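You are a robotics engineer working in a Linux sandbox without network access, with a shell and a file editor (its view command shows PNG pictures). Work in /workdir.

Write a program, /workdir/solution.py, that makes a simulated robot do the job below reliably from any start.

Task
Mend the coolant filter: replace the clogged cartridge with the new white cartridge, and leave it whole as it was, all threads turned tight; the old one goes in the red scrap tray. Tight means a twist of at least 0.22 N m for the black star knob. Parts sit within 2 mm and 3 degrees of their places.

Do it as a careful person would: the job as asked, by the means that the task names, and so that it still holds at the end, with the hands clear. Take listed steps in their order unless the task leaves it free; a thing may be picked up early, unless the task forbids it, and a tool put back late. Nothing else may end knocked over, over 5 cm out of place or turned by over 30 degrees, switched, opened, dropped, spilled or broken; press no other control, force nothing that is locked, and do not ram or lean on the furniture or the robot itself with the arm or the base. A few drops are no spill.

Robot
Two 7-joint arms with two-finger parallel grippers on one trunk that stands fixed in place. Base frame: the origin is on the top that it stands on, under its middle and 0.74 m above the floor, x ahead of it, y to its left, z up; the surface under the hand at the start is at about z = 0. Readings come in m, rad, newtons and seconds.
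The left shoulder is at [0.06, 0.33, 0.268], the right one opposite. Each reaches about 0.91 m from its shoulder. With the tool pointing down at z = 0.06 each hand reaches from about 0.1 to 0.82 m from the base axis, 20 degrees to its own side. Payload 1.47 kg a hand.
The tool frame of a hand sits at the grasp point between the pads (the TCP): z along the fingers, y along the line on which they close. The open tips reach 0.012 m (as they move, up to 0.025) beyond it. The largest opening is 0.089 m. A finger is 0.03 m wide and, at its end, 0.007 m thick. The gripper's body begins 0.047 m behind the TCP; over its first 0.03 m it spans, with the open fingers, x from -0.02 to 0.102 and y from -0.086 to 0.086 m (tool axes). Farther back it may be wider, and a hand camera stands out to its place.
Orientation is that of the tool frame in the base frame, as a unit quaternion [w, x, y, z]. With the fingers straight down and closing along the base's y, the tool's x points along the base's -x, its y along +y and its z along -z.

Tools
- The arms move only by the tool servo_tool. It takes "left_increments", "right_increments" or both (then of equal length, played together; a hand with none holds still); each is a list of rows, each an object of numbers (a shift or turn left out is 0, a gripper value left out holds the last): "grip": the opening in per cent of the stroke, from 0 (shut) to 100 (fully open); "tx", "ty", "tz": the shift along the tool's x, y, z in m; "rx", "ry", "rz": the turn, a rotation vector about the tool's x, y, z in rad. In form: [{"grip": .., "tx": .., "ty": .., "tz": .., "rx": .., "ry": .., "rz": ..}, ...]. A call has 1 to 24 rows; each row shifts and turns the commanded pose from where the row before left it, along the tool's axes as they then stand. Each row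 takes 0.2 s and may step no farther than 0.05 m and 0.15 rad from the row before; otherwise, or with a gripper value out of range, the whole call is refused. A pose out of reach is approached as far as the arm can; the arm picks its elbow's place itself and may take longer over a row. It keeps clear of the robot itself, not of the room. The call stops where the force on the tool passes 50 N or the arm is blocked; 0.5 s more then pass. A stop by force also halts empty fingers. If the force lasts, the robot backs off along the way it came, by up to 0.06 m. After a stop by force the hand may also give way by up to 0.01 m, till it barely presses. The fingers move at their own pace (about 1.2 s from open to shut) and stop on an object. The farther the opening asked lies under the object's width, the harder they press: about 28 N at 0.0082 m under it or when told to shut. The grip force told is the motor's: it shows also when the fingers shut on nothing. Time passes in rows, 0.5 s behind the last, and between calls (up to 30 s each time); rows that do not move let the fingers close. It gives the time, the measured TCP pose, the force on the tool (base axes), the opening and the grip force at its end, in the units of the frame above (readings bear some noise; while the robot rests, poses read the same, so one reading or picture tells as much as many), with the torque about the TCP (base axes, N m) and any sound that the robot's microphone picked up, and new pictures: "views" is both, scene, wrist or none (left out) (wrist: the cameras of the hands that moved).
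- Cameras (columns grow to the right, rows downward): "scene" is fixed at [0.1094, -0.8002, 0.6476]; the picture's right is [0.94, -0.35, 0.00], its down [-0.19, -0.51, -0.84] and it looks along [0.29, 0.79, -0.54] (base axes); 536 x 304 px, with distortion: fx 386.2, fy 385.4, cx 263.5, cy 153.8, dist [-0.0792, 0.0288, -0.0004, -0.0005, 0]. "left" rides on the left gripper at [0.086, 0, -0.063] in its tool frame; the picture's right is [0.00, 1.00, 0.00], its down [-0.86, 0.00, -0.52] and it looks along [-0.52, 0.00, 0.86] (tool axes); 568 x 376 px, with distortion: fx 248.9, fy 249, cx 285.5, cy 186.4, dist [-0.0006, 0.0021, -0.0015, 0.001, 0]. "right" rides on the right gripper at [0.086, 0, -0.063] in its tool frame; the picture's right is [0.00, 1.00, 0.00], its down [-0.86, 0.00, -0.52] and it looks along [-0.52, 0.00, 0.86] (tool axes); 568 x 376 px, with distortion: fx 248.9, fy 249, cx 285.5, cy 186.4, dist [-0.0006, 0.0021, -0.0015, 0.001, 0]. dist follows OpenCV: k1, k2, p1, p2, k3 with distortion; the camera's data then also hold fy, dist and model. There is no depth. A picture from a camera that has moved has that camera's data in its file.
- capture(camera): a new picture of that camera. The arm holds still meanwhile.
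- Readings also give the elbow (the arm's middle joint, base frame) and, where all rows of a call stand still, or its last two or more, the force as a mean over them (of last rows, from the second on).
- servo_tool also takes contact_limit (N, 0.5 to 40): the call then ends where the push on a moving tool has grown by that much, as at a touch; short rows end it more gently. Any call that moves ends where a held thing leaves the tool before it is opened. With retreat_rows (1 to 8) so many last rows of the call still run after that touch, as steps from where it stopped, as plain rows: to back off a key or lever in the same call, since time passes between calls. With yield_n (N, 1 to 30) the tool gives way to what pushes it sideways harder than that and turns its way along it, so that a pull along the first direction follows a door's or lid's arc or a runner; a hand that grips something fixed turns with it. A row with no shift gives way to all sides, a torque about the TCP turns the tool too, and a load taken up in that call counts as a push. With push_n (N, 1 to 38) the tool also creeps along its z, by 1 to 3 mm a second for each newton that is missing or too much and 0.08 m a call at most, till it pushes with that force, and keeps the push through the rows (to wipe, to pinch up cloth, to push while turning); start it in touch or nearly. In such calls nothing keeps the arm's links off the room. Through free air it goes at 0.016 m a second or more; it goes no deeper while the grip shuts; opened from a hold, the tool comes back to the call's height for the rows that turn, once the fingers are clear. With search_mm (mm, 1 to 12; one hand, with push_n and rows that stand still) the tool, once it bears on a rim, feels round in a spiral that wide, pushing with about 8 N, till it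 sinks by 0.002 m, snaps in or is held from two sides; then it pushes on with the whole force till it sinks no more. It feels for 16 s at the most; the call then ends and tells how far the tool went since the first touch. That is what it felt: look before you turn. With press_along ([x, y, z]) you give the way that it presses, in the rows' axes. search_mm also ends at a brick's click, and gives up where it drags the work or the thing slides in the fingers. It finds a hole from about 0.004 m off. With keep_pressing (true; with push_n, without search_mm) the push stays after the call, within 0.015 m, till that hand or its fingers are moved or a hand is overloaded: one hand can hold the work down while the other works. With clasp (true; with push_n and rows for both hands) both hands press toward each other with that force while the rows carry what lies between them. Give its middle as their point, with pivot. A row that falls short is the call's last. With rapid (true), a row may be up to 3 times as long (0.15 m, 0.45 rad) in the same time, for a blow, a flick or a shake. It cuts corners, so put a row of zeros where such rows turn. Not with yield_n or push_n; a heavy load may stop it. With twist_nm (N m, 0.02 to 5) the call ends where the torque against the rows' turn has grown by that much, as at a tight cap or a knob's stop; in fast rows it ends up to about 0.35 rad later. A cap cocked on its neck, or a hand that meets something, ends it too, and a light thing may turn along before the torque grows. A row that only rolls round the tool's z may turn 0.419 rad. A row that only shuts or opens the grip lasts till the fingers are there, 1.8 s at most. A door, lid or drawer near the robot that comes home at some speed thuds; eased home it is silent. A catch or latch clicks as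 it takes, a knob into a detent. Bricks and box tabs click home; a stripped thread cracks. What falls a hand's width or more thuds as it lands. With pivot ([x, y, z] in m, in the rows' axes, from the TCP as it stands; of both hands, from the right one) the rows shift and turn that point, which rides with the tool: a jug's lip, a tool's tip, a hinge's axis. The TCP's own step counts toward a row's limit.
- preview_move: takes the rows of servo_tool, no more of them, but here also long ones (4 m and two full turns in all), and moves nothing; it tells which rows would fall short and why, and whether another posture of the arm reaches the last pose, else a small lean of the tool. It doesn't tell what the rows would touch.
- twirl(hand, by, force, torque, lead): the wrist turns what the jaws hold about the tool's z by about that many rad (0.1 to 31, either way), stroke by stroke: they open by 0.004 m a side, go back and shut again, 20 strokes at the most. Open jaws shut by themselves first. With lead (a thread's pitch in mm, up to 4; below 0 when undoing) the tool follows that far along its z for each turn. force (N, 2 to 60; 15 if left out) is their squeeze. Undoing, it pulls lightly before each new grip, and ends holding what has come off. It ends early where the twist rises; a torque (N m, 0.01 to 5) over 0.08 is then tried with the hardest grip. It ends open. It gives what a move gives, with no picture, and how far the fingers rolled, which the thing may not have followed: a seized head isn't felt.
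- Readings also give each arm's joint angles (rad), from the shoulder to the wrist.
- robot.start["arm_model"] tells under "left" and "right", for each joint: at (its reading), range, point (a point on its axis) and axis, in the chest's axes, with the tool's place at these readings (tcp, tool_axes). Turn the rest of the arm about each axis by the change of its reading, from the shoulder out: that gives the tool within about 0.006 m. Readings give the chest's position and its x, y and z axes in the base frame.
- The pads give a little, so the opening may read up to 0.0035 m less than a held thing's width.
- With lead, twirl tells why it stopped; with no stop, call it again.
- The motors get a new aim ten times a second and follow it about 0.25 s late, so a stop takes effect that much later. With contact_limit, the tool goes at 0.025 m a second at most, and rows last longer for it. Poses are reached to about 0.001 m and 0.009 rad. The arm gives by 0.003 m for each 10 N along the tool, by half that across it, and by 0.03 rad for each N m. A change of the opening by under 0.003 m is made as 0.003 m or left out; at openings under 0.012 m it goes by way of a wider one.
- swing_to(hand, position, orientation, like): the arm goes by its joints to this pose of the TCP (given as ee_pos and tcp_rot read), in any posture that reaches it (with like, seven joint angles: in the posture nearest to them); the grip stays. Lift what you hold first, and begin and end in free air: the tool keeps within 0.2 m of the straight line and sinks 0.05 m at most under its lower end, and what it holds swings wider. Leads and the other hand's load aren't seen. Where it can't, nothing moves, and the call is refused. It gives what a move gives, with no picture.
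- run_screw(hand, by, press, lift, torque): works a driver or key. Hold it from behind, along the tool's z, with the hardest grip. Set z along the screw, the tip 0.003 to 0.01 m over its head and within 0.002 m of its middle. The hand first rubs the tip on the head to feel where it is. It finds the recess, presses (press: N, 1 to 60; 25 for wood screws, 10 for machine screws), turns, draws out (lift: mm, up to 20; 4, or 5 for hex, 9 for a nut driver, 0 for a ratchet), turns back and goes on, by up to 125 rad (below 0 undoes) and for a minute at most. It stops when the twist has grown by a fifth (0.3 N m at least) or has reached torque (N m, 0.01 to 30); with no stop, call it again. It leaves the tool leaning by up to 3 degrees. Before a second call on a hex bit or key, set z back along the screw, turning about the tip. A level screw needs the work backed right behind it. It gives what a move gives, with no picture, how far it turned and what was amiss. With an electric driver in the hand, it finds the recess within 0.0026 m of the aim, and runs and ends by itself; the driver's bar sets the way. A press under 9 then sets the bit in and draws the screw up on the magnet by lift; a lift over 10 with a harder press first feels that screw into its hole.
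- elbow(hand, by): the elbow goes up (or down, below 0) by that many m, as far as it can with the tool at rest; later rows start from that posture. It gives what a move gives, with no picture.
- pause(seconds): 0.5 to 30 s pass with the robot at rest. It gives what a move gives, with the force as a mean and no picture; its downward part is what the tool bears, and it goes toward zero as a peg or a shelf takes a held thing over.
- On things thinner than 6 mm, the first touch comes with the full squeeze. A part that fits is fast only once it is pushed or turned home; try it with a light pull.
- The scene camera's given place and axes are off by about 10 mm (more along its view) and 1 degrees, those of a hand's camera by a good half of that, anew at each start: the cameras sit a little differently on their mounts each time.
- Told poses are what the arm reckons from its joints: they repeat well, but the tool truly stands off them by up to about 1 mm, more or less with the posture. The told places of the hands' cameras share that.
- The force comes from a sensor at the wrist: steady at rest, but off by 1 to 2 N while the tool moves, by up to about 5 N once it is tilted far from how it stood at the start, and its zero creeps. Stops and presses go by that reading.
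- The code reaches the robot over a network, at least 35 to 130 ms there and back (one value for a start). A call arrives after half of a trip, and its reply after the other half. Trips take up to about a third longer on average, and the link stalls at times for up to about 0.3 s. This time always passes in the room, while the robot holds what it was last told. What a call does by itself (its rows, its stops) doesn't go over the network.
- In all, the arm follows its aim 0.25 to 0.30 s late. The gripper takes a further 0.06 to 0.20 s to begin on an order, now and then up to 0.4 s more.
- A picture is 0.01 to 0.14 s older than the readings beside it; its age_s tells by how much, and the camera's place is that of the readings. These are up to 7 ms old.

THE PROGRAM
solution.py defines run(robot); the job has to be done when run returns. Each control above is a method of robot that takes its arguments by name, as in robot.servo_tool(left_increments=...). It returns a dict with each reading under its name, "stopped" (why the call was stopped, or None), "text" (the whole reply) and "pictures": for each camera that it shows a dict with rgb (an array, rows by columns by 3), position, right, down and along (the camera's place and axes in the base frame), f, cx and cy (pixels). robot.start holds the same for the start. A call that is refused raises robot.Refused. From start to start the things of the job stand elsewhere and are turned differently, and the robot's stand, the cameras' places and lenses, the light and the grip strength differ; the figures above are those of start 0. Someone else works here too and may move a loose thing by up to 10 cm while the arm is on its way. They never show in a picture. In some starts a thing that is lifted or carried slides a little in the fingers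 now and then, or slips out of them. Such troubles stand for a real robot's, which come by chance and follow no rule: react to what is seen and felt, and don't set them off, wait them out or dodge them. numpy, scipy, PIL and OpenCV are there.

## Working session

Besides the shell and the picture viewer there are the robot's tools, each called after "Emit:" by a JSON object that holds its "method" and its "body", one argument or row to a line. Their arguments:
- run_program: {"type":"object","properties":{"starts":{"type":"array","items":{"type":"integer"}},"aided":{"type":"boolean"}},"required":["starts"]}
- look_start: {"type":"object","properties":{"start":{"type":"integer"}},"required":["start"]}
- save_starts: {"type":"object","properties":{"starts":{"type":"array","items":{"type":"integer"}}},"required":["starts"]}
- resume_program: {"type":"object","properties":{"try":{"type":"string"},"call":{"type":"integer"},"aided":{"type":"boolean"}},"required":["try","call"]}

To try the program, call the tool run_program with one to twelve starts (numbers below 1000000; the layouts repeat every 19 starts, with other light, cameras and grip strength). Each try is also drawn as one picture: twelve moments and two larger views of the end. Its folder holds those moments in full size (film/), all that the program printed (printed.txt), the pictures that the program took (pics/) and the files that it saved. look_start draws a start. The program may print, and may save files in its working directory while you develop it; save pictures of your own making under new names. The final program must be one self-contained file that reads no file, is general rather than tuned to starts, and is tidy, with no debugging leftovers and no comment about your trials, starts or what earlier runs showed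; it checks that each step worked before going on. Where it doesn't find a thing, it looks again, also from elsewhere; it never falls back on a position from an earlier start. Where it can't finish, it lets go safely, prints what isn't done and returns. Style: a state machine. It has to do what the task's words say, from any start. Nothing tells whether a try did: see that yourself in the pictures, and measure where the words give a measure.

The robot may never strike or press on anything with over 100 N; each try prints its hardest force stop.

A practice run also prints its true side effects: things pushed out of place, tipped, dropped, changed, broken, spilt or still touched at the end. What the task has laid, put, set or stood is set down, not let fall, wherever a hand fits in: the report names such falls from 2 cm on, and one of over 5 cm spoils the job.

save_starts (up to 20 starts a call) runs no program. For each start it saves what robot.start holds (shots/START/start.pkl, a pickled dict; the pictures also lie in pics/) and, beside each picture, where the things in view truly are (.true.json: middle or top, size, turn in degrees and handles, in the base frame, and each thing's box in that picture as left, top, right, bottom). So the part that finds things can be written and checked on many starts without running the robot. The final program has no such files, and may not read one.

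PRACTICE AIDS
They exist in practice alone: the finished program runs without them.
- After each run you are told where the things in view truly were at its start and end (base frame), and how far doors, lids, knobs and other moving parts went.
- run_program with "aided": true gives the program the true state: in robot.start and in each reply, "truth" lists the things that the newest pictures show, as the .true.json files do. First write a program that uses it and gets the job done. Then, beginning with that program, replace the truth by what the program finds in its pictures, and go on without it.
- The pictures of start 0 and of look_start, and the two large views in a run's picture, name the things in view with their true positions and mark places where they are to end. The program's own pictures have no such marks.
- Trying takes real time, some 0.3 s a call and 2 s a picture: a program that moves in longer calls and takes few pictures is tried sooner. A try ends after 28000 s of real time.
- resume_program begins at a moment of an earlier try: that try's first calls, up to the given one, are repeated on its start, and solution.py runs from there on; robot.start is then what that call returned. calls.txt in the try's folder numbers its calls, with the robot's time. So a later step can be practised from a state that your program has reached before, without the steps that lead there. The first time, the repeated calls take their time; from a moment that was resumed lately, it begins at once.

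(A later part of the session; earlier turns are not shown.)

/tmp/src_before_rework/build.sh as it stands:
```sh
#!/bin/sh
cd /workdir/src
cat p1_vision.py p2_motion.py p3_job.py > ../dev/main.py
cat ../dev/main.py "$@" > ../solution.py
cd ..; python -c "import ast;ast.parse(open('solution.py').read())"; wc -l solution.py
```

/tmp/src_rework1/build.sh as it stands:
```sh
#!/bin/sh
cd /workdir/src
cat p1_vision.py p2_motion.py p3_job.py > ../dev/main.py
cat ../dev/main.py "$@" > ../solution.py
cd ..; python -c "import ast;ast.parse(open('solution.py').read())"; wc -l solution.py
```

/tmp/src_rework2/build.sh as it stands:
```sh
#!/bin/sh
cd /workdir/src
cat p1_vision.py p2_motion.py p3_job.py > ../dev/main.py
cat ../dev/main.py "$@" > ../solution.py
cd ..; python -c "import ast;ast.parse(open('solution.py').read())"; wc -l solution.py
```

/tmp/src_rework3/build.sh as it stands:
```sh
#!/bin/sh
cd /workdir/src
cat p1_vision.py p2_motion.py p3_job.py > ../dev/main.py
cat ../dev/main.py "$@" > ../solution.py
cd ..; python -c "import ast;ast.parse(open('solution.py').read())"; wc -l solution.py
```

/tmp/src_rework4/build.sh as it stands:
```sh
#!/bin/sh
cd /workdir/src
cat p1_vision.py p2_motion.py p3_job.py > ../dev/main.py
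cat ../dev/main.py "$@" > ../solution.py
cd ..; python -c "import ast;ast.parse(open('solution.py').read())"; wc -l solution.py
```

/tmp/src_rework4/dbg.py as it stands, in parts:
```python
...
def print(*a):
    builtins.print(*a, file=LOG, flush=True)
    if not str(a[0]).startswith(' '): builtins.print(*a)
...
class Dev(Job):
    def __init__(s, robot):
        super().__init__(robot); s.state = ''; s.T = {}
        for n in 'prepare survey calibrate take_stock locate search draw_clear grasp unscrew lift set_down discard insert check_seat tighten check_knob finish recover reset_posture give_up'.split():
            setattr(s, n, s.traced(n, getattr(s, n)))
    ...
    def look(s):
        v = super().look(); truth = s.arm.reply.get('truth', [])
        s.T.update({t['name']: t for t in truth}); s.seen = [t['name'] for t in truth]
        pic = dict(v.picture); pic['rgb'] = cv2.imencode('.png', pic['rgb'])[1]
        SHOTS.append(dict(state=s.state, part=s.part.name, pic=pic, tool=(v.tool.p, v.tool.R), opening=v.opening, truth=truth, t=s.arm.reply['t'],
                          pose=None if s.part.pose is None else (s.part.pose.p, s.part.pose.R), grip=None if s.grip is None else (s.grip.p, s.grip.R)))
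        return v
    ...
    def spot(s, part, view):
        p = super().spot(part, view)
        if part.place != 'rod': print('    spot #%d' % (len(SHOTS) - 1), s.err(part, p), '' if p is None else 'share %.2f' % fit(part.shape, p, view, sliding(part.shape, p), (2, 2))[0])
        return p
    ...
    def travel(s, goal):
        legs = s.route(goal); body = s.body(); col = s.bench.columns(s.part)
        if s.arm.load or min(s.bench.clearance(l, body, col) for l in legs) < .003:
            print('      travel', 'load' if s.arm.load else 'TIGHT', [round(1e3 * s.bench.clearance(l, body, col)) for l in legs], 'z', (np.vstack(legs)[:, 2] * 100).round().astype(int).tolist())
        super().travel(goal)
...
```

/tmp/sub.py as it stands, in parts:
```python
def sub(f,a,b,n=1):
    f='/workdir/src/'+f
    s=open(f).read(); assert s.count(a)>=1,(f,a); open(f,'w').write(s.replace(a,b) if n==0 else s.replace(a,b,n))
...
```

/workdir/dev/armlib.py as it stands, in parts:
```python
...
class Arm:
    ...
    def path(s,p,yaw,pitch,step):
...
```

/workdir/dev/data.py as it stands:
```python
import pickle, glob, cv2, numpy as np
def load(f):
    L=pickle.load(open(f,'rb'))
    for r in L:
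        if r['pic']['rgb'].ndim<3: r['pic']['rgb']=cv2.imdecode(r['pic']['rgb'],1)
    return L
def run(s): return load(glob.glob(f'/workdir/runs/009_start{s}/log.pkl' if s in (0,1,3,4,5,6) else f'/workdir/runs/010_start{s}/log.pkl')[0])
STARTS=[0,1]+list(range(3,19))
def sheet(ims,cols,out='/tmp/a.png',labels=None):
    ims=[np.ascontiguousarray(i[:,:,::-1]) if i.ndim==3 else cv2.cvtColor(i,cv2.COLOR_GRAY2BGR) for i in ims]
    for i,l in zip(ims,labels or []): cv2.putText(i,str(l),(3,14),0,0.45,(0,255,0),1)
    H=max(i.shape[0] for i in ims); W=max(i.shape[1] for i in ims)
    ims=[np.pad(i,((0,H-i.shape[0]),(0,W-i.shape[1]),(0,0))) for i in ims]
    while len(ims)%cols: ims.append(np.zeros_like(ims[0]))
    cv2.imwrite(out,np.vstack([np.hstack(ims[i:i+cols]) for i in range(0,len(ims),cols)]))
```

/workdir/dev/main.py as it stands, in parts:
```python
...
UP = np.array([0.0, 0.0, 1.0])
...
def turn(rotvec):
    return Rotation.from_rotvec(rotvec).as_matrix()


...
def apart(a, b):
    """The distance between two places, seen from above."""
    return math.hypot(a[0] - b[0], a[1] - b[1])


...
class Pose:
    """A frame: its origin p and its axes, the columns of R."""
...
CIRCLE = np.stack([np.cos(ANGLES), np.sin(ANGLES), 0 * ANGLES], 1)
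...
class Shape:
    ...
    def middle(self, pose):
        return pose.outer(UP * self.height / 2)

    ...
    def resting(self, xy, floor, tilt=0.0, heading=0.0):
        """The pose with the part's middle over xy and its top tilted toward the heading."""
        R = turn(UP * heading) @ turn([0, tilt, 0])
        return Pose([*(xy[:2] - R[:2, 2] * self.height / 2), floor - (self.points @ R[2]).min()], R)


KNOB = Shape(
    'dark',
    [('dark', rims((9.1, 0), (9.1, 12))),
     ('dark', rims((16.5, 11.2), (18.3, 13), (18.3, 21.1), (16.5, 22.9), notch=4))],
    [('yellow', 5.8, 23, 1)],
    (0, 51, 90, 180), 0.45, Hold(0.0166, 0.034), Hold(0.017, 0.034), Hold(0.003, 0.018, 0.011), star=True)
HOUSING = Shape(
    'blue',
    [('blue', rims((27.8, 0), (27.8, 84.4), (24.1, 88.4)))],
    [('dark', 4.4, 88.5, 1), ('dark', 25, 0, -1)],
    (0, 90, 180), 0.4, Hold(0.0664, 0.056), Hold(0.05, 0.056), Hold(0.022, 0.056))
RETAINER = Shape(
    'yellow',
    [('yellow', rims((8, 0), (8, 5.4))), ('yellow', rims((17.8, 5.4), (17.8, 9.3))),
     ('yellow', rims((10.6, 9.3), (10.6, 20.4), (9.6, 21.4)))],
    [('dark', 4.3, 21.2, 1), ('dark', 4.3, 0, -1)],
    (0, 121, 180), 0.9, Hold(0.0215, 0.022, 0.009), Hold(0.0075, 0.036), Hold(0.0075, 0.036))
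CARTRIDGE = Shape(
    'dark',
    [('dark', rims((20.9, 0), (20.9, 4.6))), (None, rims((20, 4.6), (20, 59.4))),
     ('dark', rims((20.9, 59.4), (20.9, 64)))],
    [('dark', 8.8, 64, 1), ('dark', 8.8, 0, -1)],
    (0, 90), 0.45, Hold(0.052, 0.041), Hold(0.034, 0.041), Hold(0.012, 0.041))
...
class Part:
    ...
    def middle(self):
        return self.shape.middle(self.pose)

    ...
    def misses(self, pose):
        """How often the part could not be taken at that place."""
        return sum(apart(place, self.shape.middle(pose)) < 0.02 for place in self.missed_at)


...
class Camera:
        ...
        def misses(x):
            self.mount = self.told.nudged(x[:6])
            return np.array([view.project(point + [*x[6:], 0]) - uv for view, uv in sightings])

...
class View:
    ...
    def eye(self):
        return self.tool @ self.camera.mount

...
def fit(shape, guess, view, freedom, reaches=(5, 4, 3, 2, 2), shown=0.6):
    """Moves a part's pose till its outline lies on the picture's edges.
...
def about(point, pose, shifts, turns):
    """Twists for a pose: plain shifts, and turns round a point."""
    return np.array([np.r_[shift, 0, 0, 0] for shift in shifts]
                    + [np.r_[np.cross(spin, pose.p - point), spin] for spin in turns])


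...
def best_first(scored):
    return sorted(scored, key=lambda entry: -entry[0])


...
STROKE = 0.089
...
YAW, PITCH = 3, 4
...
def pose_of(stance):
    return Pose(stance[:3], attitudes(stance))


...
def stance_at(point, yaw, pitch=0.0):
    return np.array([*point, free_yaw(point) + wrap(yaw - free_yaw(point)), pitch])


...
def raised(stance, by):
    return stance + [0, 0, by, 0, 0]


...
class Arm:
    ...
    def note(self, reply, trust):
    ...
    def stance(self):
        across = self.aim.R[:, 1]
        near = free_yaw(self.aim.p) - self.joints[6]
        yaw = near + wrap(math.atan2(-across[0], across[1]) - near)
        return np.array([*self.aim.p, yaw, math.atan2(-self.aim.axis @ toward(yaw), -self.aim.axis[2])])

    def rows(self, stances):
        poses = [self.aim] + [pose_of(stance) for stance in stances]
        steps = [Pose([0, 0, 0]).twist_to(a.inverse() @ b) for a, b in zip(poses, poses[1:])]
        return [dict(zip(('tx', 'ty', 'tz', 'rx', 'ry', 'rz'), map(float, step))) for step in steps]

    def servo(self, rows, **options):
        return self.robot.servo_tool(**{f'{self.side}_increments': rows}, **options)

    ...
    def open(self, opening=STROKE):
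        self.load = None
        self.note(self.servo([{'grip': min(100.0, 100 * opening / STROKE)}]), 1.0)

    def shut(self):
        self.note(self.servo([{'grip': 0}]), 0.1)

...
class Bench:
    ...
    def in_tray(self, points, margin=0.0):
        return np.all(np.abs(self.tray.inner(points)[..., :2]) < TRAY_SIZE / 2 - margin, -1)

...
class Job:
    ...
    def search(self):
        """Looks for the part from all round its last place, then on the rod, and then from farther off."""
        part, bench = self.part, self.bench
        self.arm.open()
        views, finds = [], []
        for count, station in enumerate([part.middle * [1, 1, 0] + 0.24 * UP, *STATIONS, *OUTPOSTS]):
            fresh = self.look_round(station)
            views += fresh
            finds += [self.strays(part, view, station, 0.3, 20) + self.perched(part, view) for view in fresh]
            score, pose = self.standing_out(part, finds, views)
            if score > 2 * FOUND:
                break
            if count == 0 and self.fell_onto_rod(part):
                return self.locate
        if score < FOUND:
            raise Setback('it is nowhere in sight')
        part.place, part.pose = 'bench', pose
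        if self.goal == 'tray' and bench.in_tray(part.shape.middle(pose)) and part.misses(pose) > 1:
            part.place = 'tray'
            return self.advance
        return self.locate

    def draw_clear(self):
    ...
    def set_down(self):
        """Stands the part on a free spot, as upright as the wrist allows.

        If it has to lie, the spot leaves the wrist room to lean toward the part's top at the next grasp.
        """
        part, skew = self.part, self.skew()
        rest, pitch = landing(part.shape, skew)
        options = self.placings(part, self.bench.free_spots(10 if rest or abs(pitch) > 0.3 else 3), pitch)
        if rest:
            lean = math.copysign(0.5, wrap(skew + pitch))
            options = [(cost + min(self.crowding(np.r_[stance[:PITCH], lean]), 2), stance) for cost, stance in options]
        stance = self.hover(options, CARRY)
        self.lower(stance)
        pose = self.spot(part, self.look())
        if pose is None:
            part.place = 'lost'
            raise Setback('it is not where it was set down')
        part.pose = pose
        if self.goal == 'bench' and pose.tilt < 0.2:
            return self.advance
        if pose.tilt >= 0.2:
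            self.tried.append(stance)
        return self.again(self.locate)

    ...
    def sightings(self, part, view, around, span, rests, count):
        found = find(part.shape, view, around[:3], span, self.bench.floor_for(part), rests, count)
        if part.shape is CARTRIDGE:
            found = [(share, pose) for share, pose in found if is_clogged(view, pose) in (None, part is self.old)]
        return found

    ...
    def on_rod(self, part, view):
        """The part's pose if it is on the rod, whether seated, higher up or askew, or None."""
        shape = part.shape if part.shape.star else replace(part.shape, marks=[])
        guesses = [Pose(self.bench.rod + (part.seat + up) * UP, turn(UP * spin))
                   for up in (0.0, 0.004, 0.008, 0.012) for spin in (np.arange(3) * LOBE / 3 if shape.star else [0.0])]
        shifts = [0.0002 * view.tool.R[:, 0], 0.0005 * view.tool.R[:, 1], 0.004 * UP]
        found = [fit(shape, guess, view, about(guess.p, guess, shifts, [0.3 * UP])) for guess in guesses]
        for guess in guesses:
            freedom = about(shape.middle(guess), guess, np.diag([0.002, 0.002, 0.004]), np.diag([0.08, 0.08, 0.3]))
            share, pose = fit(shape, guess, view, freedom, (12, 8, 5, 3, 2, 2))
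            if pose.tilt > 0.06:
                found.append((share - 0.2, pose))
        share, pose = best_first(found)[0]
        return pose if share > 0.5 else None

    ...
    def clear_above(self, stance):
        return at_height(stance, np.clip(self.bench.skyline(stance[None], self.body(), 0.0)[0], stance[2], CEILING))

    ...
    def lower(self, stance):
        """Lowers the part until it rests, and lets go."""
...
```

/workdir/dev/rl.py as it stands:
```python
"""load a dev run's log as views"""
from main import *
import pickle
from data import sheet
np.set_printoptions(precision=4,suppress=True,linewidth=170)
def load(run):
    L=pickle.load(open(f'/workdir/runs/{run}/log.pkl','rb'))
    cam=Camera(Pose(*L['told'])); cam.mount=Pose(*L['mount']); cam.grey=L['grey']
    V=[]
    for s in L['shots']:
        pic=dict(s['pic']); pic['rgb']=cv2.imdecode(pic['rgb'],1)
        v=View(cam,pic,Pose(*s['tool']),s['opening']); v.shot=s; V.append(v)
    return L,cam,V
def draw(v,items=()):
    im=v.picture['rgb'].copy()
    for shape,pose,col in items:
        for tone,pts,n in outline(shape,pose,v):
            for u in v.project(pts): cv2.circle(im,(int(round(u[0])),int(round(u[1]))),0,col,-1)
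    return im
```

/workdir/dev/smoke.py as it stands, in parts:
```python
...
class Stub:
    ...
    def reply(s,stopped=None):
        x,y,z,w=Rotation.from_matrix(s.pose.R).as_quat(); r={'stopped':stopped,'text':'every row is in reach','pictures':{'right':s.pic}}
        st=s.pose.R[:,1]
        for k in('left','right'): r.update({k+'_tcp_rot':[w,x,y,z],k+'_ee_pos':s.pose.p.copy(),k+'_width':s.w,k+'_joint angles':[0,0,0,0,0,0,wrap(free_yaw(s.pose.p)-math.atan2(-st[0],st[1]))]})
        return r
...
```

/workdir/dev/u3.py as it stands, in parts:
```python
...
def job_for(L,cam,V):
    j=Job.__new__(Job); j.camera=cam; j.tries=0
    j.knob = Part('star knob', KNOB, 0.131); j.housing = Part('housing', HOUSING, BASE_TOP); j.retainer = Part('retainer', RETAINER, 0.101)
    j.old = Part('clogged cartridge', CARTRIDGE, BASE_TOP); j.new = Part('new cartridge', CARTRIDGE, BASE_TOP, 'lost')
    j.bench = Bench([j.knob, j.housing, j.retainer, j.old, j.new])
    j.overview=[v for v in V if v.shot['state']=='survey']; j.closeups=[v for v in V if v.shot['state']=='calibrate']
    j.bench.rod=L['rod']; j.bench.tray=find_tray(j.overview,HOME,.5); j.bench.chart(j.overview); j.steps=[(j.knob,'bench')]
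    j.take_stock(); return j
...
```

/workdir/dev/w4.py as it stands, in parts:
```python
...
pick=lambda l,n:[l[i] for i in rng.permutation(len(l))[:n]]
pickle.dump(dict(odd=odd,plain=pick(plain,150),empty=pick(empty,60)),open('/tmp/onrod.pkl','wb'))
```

```bash
cd /workdir; python - <<'E'
exec(open('/tmp/sub.py').read())
sub(J, """        for guess in guesses:
            freedom = about(shape.middle(guess), guess, np.diag([0.002, 0.002, 0.004]), np.diag([0.08, 0.08, 0.3]))
            share, pose = fit(shape, guess, view, freedom, (12, 8, 5, 3, 2, 2))
            if pose.tilt > 0.06:
                found.append((share - 0.2, pose))
""", """        for guess in guesses + [Pose(guesses[-1].p + 0.004 * spoke) for spoke in CIRCLE[::10]]:
            freedom = about(shape.middle(guess), guess, np.diag([0.002, 0.002, 0.004]), np.diag([0.08, 0.08, 0.3]))
            share, pose = fit(shape, guess, view, freedom, (12, 8, 5, 3, 2, 2))
            if pose.tilt > 0.04 or 0.003 < apart(pose.p, self.bench.rod) < 0.008:
                found.append((share - 0.15, pose))
""")
sub(J, "whether seated, higher up or askew, or None", "whether seated, higher up, off centre or askew, or None")
E
src/build.sh; cd dev; python w5.py odd plain empty
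```

```text
1636 solution.py
odd 030_start223 25 star knob true [ 0. -0.  8.] 0 err [-0.5  0.3  0.3] tilt 0 
odd 030_start223 26 star knob true [ 0. -0.  8.] 0 err [-0.5  0.5  0.2] tilt 0 
odd 030_start223 27 star knob true [ 0. -0.  8.] 0 err [-0.3  0.7 -0.1] tilt 0 
odd 031_start229 25 star knob true [ 11. -11.   1.] 0 NONE WRONG
odd 031_start229 32 star knob true [ 11. -11.   1.] 0 NONE WRONG
odd 031_start229 51 star knob true [ 11. -11.   1.] 0 NONE WRONG
odd 031_start229 67 star knob true [ 11. -11.   1.] 0 NONE WRONG
odd 031_start229 87 star knob true [ 11. -11.   1.] 0 NONE WRONG
odd 031_start229 104 star knob true [ 11. -11.   1.] 0 NONE WRONG
odd 031_start229 123 star knob true [ 11. -11.   1.] 0 NONE WRONG
odd 032_start238 89 housing true [2. 1. 1.] 0 err [-1.4 -0.8 -0.3] tilt 0 
odd 032_start240 31 housing true [ 0.  3. 15.] 9 err [-0.3  0.3 -0.8] tilt 9 
odd 032_start240 32 housing true [ 0.  3. 15.] 9 err [ 0.2  0.2 -1. ] tilt 9 
odd 033_start245 37 new cartridge true [ 2.  5. 11.] 0 err [-0.5  0.4  0.2] tilt 0 
odd 033_start245 41 new cartridge true [ 2.  5. 11.] 0 err [-0.5  0.2  0.2] tilt 0 
odd 033_start245 60 new cartridge true [ 2.  5. 11.] 0 err [-0.8  0.1  0.3] tilt 0 
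odd 033_start245 80 new cartridge true [ 2.  5. 11.] 0 err [-0.5  0.3  0.2] tilt 0 
odd 033_start245 99 new cartridge true [ 2.  5. 11.] 0 err [-0.8  0.2  0.3] tilt 0 
odd 033_start245 119 new cartridge true [ 2.  5. 11.] 0 err [-0.6 -0.  -0.3] tilt 0 
odd 033_start245 139 new cartridge true [ 2.  5. 11.] 0 err [-0.7  0.2  0.1] tilt 0 
odd 033_start245 158 new cartridge true [ 2.  5. 11.] 0 err [-0.7  0.2  0.3] tilt 0 
odd 033_start245 176 new cartridge true [ 2.  5. 11.] 0 err [-0.7  0.3  0.3] tilt 0 
odd 033_start248 164 housing true [-4. -1. 14.] 9 err [ 0.4 -0.6  0.2] tilt 9 
odd 033_start248 165 housing true [-4. -1. 14.] 9 err [ 0.6 -0.3  0.4] tilt 9 
odd 033_start250 41 new cartridge true [-4.  4. 11.] 0 err [ 0.4 -0.7 -0.1] tilt 0 
odd 033_start250 45 new cartridge true [-4.  4. 11.] 0 err [ 0.9  1.5 -0.7] tilt 4 
odd 033_start250 65 new cartridge true [-4.  4. 11.] 0 err [ 0.7  1.6 -0.6] tilt 4 
odd 033_start250 85 new cartridge true [-4.  4. 11.] 0 err [-0.7  1.4  0.5] tilt 4 
odd 033_start250 104 new cartridge true [-4.  4. 11.] 0 err [ 0.6 -0.9 -0.5] tilt 1 
odd 033_start250 123 new cartridge true [-4.  4. 11.] 0 err [-0.4  1.4  0.6] tilt 4 
odd 033_start250 143 new cartridge true [-4.  4. 11.] 0 err [ 0.7 -1.1 -0.4] tilt 1 
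odd 033_start250 163 new cartridge true [-4.  4. 11.] 0 err [ 0.6 -0.9 -0.6] tilt 1 
odd 033_start251 30 housing true [-0. -1.  6.] 3 err [-0.   0.2  0.5] tilt 3 
odd 033_start251 34 housing true [-0. -1.  6.] 3 err [-0.2  0.1  0.5] tilt 3 
odd 033_start251 35 housing true [-0. -1.  6.] 3 err [0.2 0.1 0.6] tilt 3 
odd 7 of 35 0.22 s
plain 0 of 150 0.21 s
empty 025_start67 77 new cartridge true [  1.   0. 120.] 180 err [  -1.3    0.3 -120.1] tilt 0 WRONG
empty 1 of 60 0.18 s
```

```bash
cd /workdir/dev; cat > w6.py <<'E'
"""list the search/locate views in which the part truly leans"""
import sys,glob,os,re,time
from rl import *
NAMES = {'star knob': 'black star knob', 'housing': 'blue filter housing', 'retainer': 'yellow retainer', 'clogged cartridge': 'clogged cartridge', 'new cartridge': 'white cartridge'}
SH={'star knob':KNOB,'housing':HOUSING,'retainer':RETAINER,'clogged cartridge':CARTRIDGE,'new cartridge':CARTRIDGE}
tot=0
for d in sorted(glob.glob('/workdir/runs/0[123]*')):
    if not os.path.exists(d+'/log.pkl') or int(os.path.basename(d)[:3])<19: continue
    L=pickle.load(open(d+'/log.pkl','rb')); out={}; allp=set()
    for i,s in enumerate(L['shots']):
        t=[t for t in s['truth'] if t['name']==NAMES[s['part']]]
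        if not t or s['state'] not in('search','locate'): continue
        t=t[0]; sh=SH[s['part']]
        if s['state']=='search': allp.add((s['part'],tuple(np.round(t['centre'],2))))
        if apart(t['centre'],L['rod'])<0.008: continue
        rests=list(sh.rests)+([180] if sh is CARTRIDGE else [])
        near=min(rests,key=lambda r:abs(r-t['tilt']))
        up=t['centre'][2]-sh.middle(sh.resting(np.zeros(3),0,math.radians(near)))[2]
        if abs(near-t['tilt'])>8 or up>0.0065: out.setdefault((s['part'],tuple(np.round(t['centre'],2).tolist()),t['tilt'],round(up*1e3)),[]).append(i)
    tot+=len(allp)
    for k,v in out.items():
        if os.path.basename(d)[:3]!='032': print(os.path.basename(d),k,len(v),v[:6],'Done' if 'Done:' in open(d+'/full.txt').read() else 'FAIL')
print(tot)
E
python w6.py
```

```text
020_start53 ('retainer', (0.35, -0.33, 0.1), 0, 89) 10 [17, 18, 19, 20, 21, 22] FAIL
022_start66 ('retainer', (0.34, -0.32, 0.1), 0, 89) 170 [17, 18, 19, 20, 21, 22] FAIL
027_start62 ('star knob', (0.25, -0.16, 0.07), 109, 53) 127 [21, 22, 23, 24, 25, 26] FAIL
030_start217 ('new cartridge', (0.29, -0.46, 0.11), 90, 89) 118 [76, 77, 78, 79, 80, 81] FAIL
031_start229 ('star knob', (0.22, -0.01, 0.14), 0, 132) 118 [22, 23, 24, 25, 26, 27] FAIL
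031_start231 ('retainer', (0.39, -0.26, 0.02), 135, 0) 5 [60, 61, 62, 63, 64] FAIL
031_start235 ('retainer', (0.27, -0.3, 0.02), 62, 3) 49 [36, 37, 38, 39, 40, 41] Done
033_start248 ('clogged cartridge', (0.23, 0.07, 0.05), 60, 26) 77 [31, 32, 33, 34, 35, 36] Done
272
```

```bash
cd /workdir/dev; cat > w7.py <<'E'
from u3 import *
def propped(shape, pose, view):
    middle = shape.middle(pose)
    sight, across = view.eye.p - middle, np.cross(UP, pose.axis)
    guesses = [Pose(middle + up * sight / sight[2], turn(slant * across) @ pose.R) @ Pose(-UP * shape.height / 2)
               for up in (0.005, 0.025, 0.045) for slant in (-0.5, 0.0, 0.5)]
    fits = [fit(shape, guess, view, about(shape.middle(guess), guess, 0.005 * np.eye(3), 0.2 * np.eye(3)), (12, 8, 5, 3, 2, 2)) for guess in guesses]
    return best_first(fits)[0]
if __name__=='__main__':
  for run,idx in (('027_start62',range(21,34)),('031_start231',range(60,65)),('031_start235',range(36,48)),('033_start248',list(range(31,44))+[50,90])):
    L,cam,V=load(run); j=job_for(L,cam,V); T={}
    for v in V[:idx[0]+1]: T.update({t['name']:t for t in v.shot['truth']})
    part=next(p for p in j.bench.parts if p.name==V[idx[0]].shot['part'])
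    for p in j.bench.parts:
        t=T.get(NAMES[p.name]); p.place='rod'
        if t and apart(t['centre'],j.bench.rod)>.02: p.place='bench'; p.pose=p.shape.resting(np.array(t['centre']),0)
    part.place='lost'; t=T[NAMES[part.name]]
    print(run,part.name,t['centre'],t['tilt'])
    for i in idx:
        v=V[i]; t0=time.time(); f=j.sightings(part,v,v.tool.p,.3,part.shape.rests,20); t1=time.time()
        g=best_first(propped(part.shape,p,v) for s,p in f[:6])
        d=lambda e:'%.2f err %s tilt %3.0f'%(e[0],((part.shape.middle(e[1])-t['centre'])*1e3).round().astype(int),math.degrees(e[1].tilt))
        if f: print('  ',i,v.shot['state'],d(f[0]),' | ',d(g[0]),'%.1f %.1f'%(t1-t0,time.time()-t1))
E
python w7.py
```

```text
027_start62 star knob [0.253, -0.161, 0.071] 109
   21 search 0.63 err [202 196 -53] tilt  89  |  0.62 err [199 194 -48] tilt  88 4.2 0.5
   22 search 0.55 err [-27 -42 -53] tilt  90  |  0.58 err [ -8 -36  -8] tilt  94 3.6 0.5
   23 search 0.68 err [-29 -36 -53] tilt  90  |  0.68 err [-28 -36 -49] tilt 115 3.6 0.5
   24 search 0.56 err [-19  60 -53] tilt  92  |  0.57 err [ 208 -224  -27] tilt 118 3.6 0.6
   25 search 0.76 err [  6  -3 -53] tilt  91  |  0.73 err [  4   2 -28] tilt  97 4.0 0.6
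   26 search 0.75 err [-28  57 -53] tilt  91  |  0.72 err [-27  57 -48] tilt  93 4.0 0.6
   27 search 0.72 err [-27  61 -53] tilt  90  |  0.70 err [264 138 -48] tilt  88 4.1 0.5
   28 locate 0.68 err [ 58 -44 -53] tilt  90  |  0.68 err [ 55 -38 -48] tilt  91 3.6 0.5
   29 search 0.69 err [-59  55 -53] tilt  90  |  0.74 err [-61  58 -48] tilt  89 3.7 0.5
   30 search 0.51 err [-80 201 -49] tilt  90  |  0.58 err [-78  81 -26] tilt  96 3.5 0.5
   31 search 0.67 err [-446  147  -57] tilt  51  |  0.66 err [-441  149  -52] tilt  49 3.5 0.5
   32 search 0.53 err [ 262 -251  -57] tilt  51  |  0.59 err [-66  60 -27] tilt  91 3.5 0.6
   33 search 0.69 err [ 46 -16 -53] tilt  90  |  0.73 err [-22  63  -8] tilt 124 3.7 0.5
031_start231 retainer [0.386, -0.256, 0.015] 135
   60 locate 0.55 err [-2  1 -1] tilt 123  |  0.94 err [-1 -1  0] tilt 135 0.7 1.1
   61 search 0.73 err [-1 -1 -1] tilt 122  |  0.95 err [-1  0  1] tilt 135 0.7 0.9
   62 search 0.71 err [-2 -1  0] tilt 122  |  0.95 err [0 0 1] tilt 135 0.9 0.8
   63 search 0.69 err [-2  0 -1] tilt 122  |  0.94 err [0 0 0] tilt 136 0.8 0.9
   64 locate 0.72 err [ 0 -1 -4] tilt 180  |  0.97 err [0 0 0] tilt 136 0.7 0.9
031_start235 retainer [0.267, -0.302, 0.018] 62
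   36 search 0.66 err [-4  0 -3] tilt 121  |  0.73 err [ 6  3 21] tilt 104 0.8 0.8
   37 search 0.81 err [-6  2 -4] tilt 120  |  0.85 err [-2  0  1] tilt 101 0.6 0.8
   38 search 0.67 err [-4  0 -3] tilt 121  |  0.76 err [-2 -1  2] tilt 100 0.7 0.8
   39 search 0.52 err [-2 94 -3] tilt 120  |  0.66 err [213 -59  25] tilt  90 0.7 0.8
   40 search 0.69 err [ 2 -1 -3] tilt 121  |  0.71 err [1 1 2] tilt 120 0.7 0.7
   41 search 0.68 err [ 1 -2 -3] tilt 122  |  0.74 err [ 5 23 41] tilt 123 0.7 0.7
   42 search 0.62 err [-1  2 -3] tilt 121  |  0.61 err [ 0 10 21] tilt  93 0.5 0.8
   43 locate 0.36 err [ -2 107  -4] tilt 120  |  0.40 err [ -3 106  -1] tilt 107 0.4 1.0
   44 search 0.64 err [ 0  0 -3] tilt 120  |  0.65 err [0 2 2] tilt 121 0.5 0.8
   45 search 0.61 err [-4  1 -3] tilt 121  |  0.72 err [ 7  3 22] tilt 113 0.6 0.8
   46 search 0.62 err [ 0  0 -3] tilt 121  |  0.64 err [ 0 -1  2] tilt 120 0.5 0.8
   47 search 0.54 err [241 -86  -4] tilt 121  |  0.66 err [213 -59  26] tilt  90 0.7 0.8
033_start248 clogged cartridge [0.231, 0.071, 0.047] 60
   31 search 0.58 err [ 15  -3 -26] tilt  90  |  0.63 err [ 1  1 24] tilt  80 2.5 0.7
   32 search 0.39 err [-176  -41  -26] tilt  89  |  0.54 err [-161  -29   -1] tilt  98 2.5 0.7
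   33 search 0.51 err [ 21 155 -22] tilt  91  |  0.56 err [ -9 -13 -22] tilt  89 2.7 0.7
   34 search 0.54 err [ -30 -112  -26] tilt  92  |  0.65 err [ -35 -106   -6] tilt  75 3.0 0.7
   35 search 0.60 err [  6   3 -26] tilt  90  |  0.78 err [ 1  0 -2] tilt  60 2.7 0.6
   36 search 0.48 err [ 11   0 -26] tilt  91  |  0.59 err [  9  -3 -20] tilt  57 2.7 0.7
   37 search 0.81 err [ -10 -116  -26] tilt  91  |  0.80 err [  -9 -117  -22] tilt  93 2.6 0.6
   38 search 0.46 err [ 343 -546  -26] tilt  90  |  0.74 err [ 320 -535   20] tilt 102 2.5 0.6
   39 search 0.59 err [ 360 -542  -26] tilt  90  |  0.60 err [ 338 -539   19] tilt  90 2.6 0.6
   40 search 0.56 err [ 323 -543  -26] tilt  90  |  0.59 err [ 322 -543  -20] tilt 102 2.6 0.6
   41 search 0.58 err [ 12  -3 -26] tilt  90  |  0.78 err [ 0  0 -1] tilt  62 2.5 0.6
   42 search 0.61 err [ -7  -3 -22] tilt  90  |  0.65 err [ -2  -2 -21] tilt 106 2.6 0.7
   43 search 0.64 err [ -9 -19 -26] tilt  91  |  0.77 err [ -7 -19 -21] tilt  95 2.5 0.7
   50 locate 0.37 err [ -7 -10 -15] tilt   0  |  0.43 err [ -9  -8 -12] tilt   2 3.0 0.8
   90 locate 0.46 err [-284  -90  -26] tilt  89  |  0.57 err [-65 -35 -19] tilt  65 3.0 0.7
```

```bash
cd /workdir; python - <<'E'
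exec(open('/tmp/sub.py').read())
sub(J, """        if self.goal == 'tray' and bench.in_tray(part.shape.middle(pose)) and part.misses(pose) > 1:
            part.place = 'tray'
            return self.advance
        return self.locate
""", """        if self.goal == 'tray' and bench.in_tray(part.middle) and part.misses(pose) > 1:
            self.travel(self.clear_above(stance_at(part.middle + 0.08 * UP, self.arm.stance[YAW])))
            return self.check_tray
        return self.locate
""")
sub(J, """        self.lower(stance)
        pose = self.spot(part, self.look())
        self.travel(self.clear_above(raised(self.arm.stance, 0.1)))
""", """        self.lower(stance)
        return self.check_tray

    def check_tray(self):
        part, bench = self.part, self.bench
        pose = self.spot(part, self.look())
        self.travel(self.clear_above(raised(self.arm.stance, 0.1)))
""")
sub('dbg.py', "discard insert", "discard check_tray insert")
E
cat > src/x_rod.py <<'E'

class Trial(Dev):
    """lets parts fall over or near the rod and the tray"""
    def __init__(s, robot):
        super().__init__(robot)
        rng = np.random.default_rng(int(robot.start['pictures']['right']['rgb'].astype(np.int64).sum()))
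        arm = s.arm; plain = arm.follow; s.drops = {}
        def follow(stances, **options):
            key = (s.part.name, s.goal)
            if arm.load and s.drops.get(key, 0) < 1 and s.state in ('lift', 'insert', 'discard', 'set_down'):
                near = np.array([apart(st, s.bench.rod) < 0.012 or (s.goal == 'tray' and s.bench.in_tray(st[:3])) for st in stances])
                hits = np.nonzero(near & (rng.random(len(stances)) < (0.1 if options else 0.2)))[0]
                if len(hits):
                    k = hits[0]; lo = max(0, k - 18)
                    if lo and plain(stances[:lo], **options): return True
                    part = stances[lo:k + 2]; rows = arm.rows(part)
                    rows[k - lo]['grip'] = min(100.0, 100 * (arm.width + 0.008) / STROKE)
                    arm.servo(rows, **options); arm.aim = pose_of(part[-1]); s.drops[key] = 1
                    print('  DROP', s.part.name, s.state, stances[k].round(3))
                    load = arm.load; arm.load = None
                    arm.note(s.robot.pause(seconds=1.0), 1.0); arm.load = load
                    arm.shut()
                    print('  DROP failed: still held')
                    if len(stances) > k + 2: return plain(stances[k + 2:], **options)
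                    return False
            return plain(stances, **options)
        arm.follow = follow
    def again(s, state):
        return super().again(state) if s.arm.reply['t'] < 2200 else s.give_up
E
src/build.sh; cd dev; sed -i 's/plain=pick(plain,150)/plain=pick(plain,600)/' w4.py; python w4.py; python w5.py plain empty; python smoke.py | tail -2; cd ..; src/build.sh dbg.py x_rod.py
```

```text
1640 solution.py
35 523 68
plain 0 of 523 0.21 s
empty 025_start67 77 new cartridge true [  1.   0. 120.] 180 err [  -1.3    0.3 -120.1] tilt 0 WRONG
empty 1 of 60 0.18 s
clogged cartridge 0 grasp pitch 0.0 release 0.0 -> rest 0 0 hover cpu 0.1
clogged cartridge 90 grasp pitch 0.0 release 1.13 -> rest 0 0 hover cpu 0.0
1760 solution.py
```

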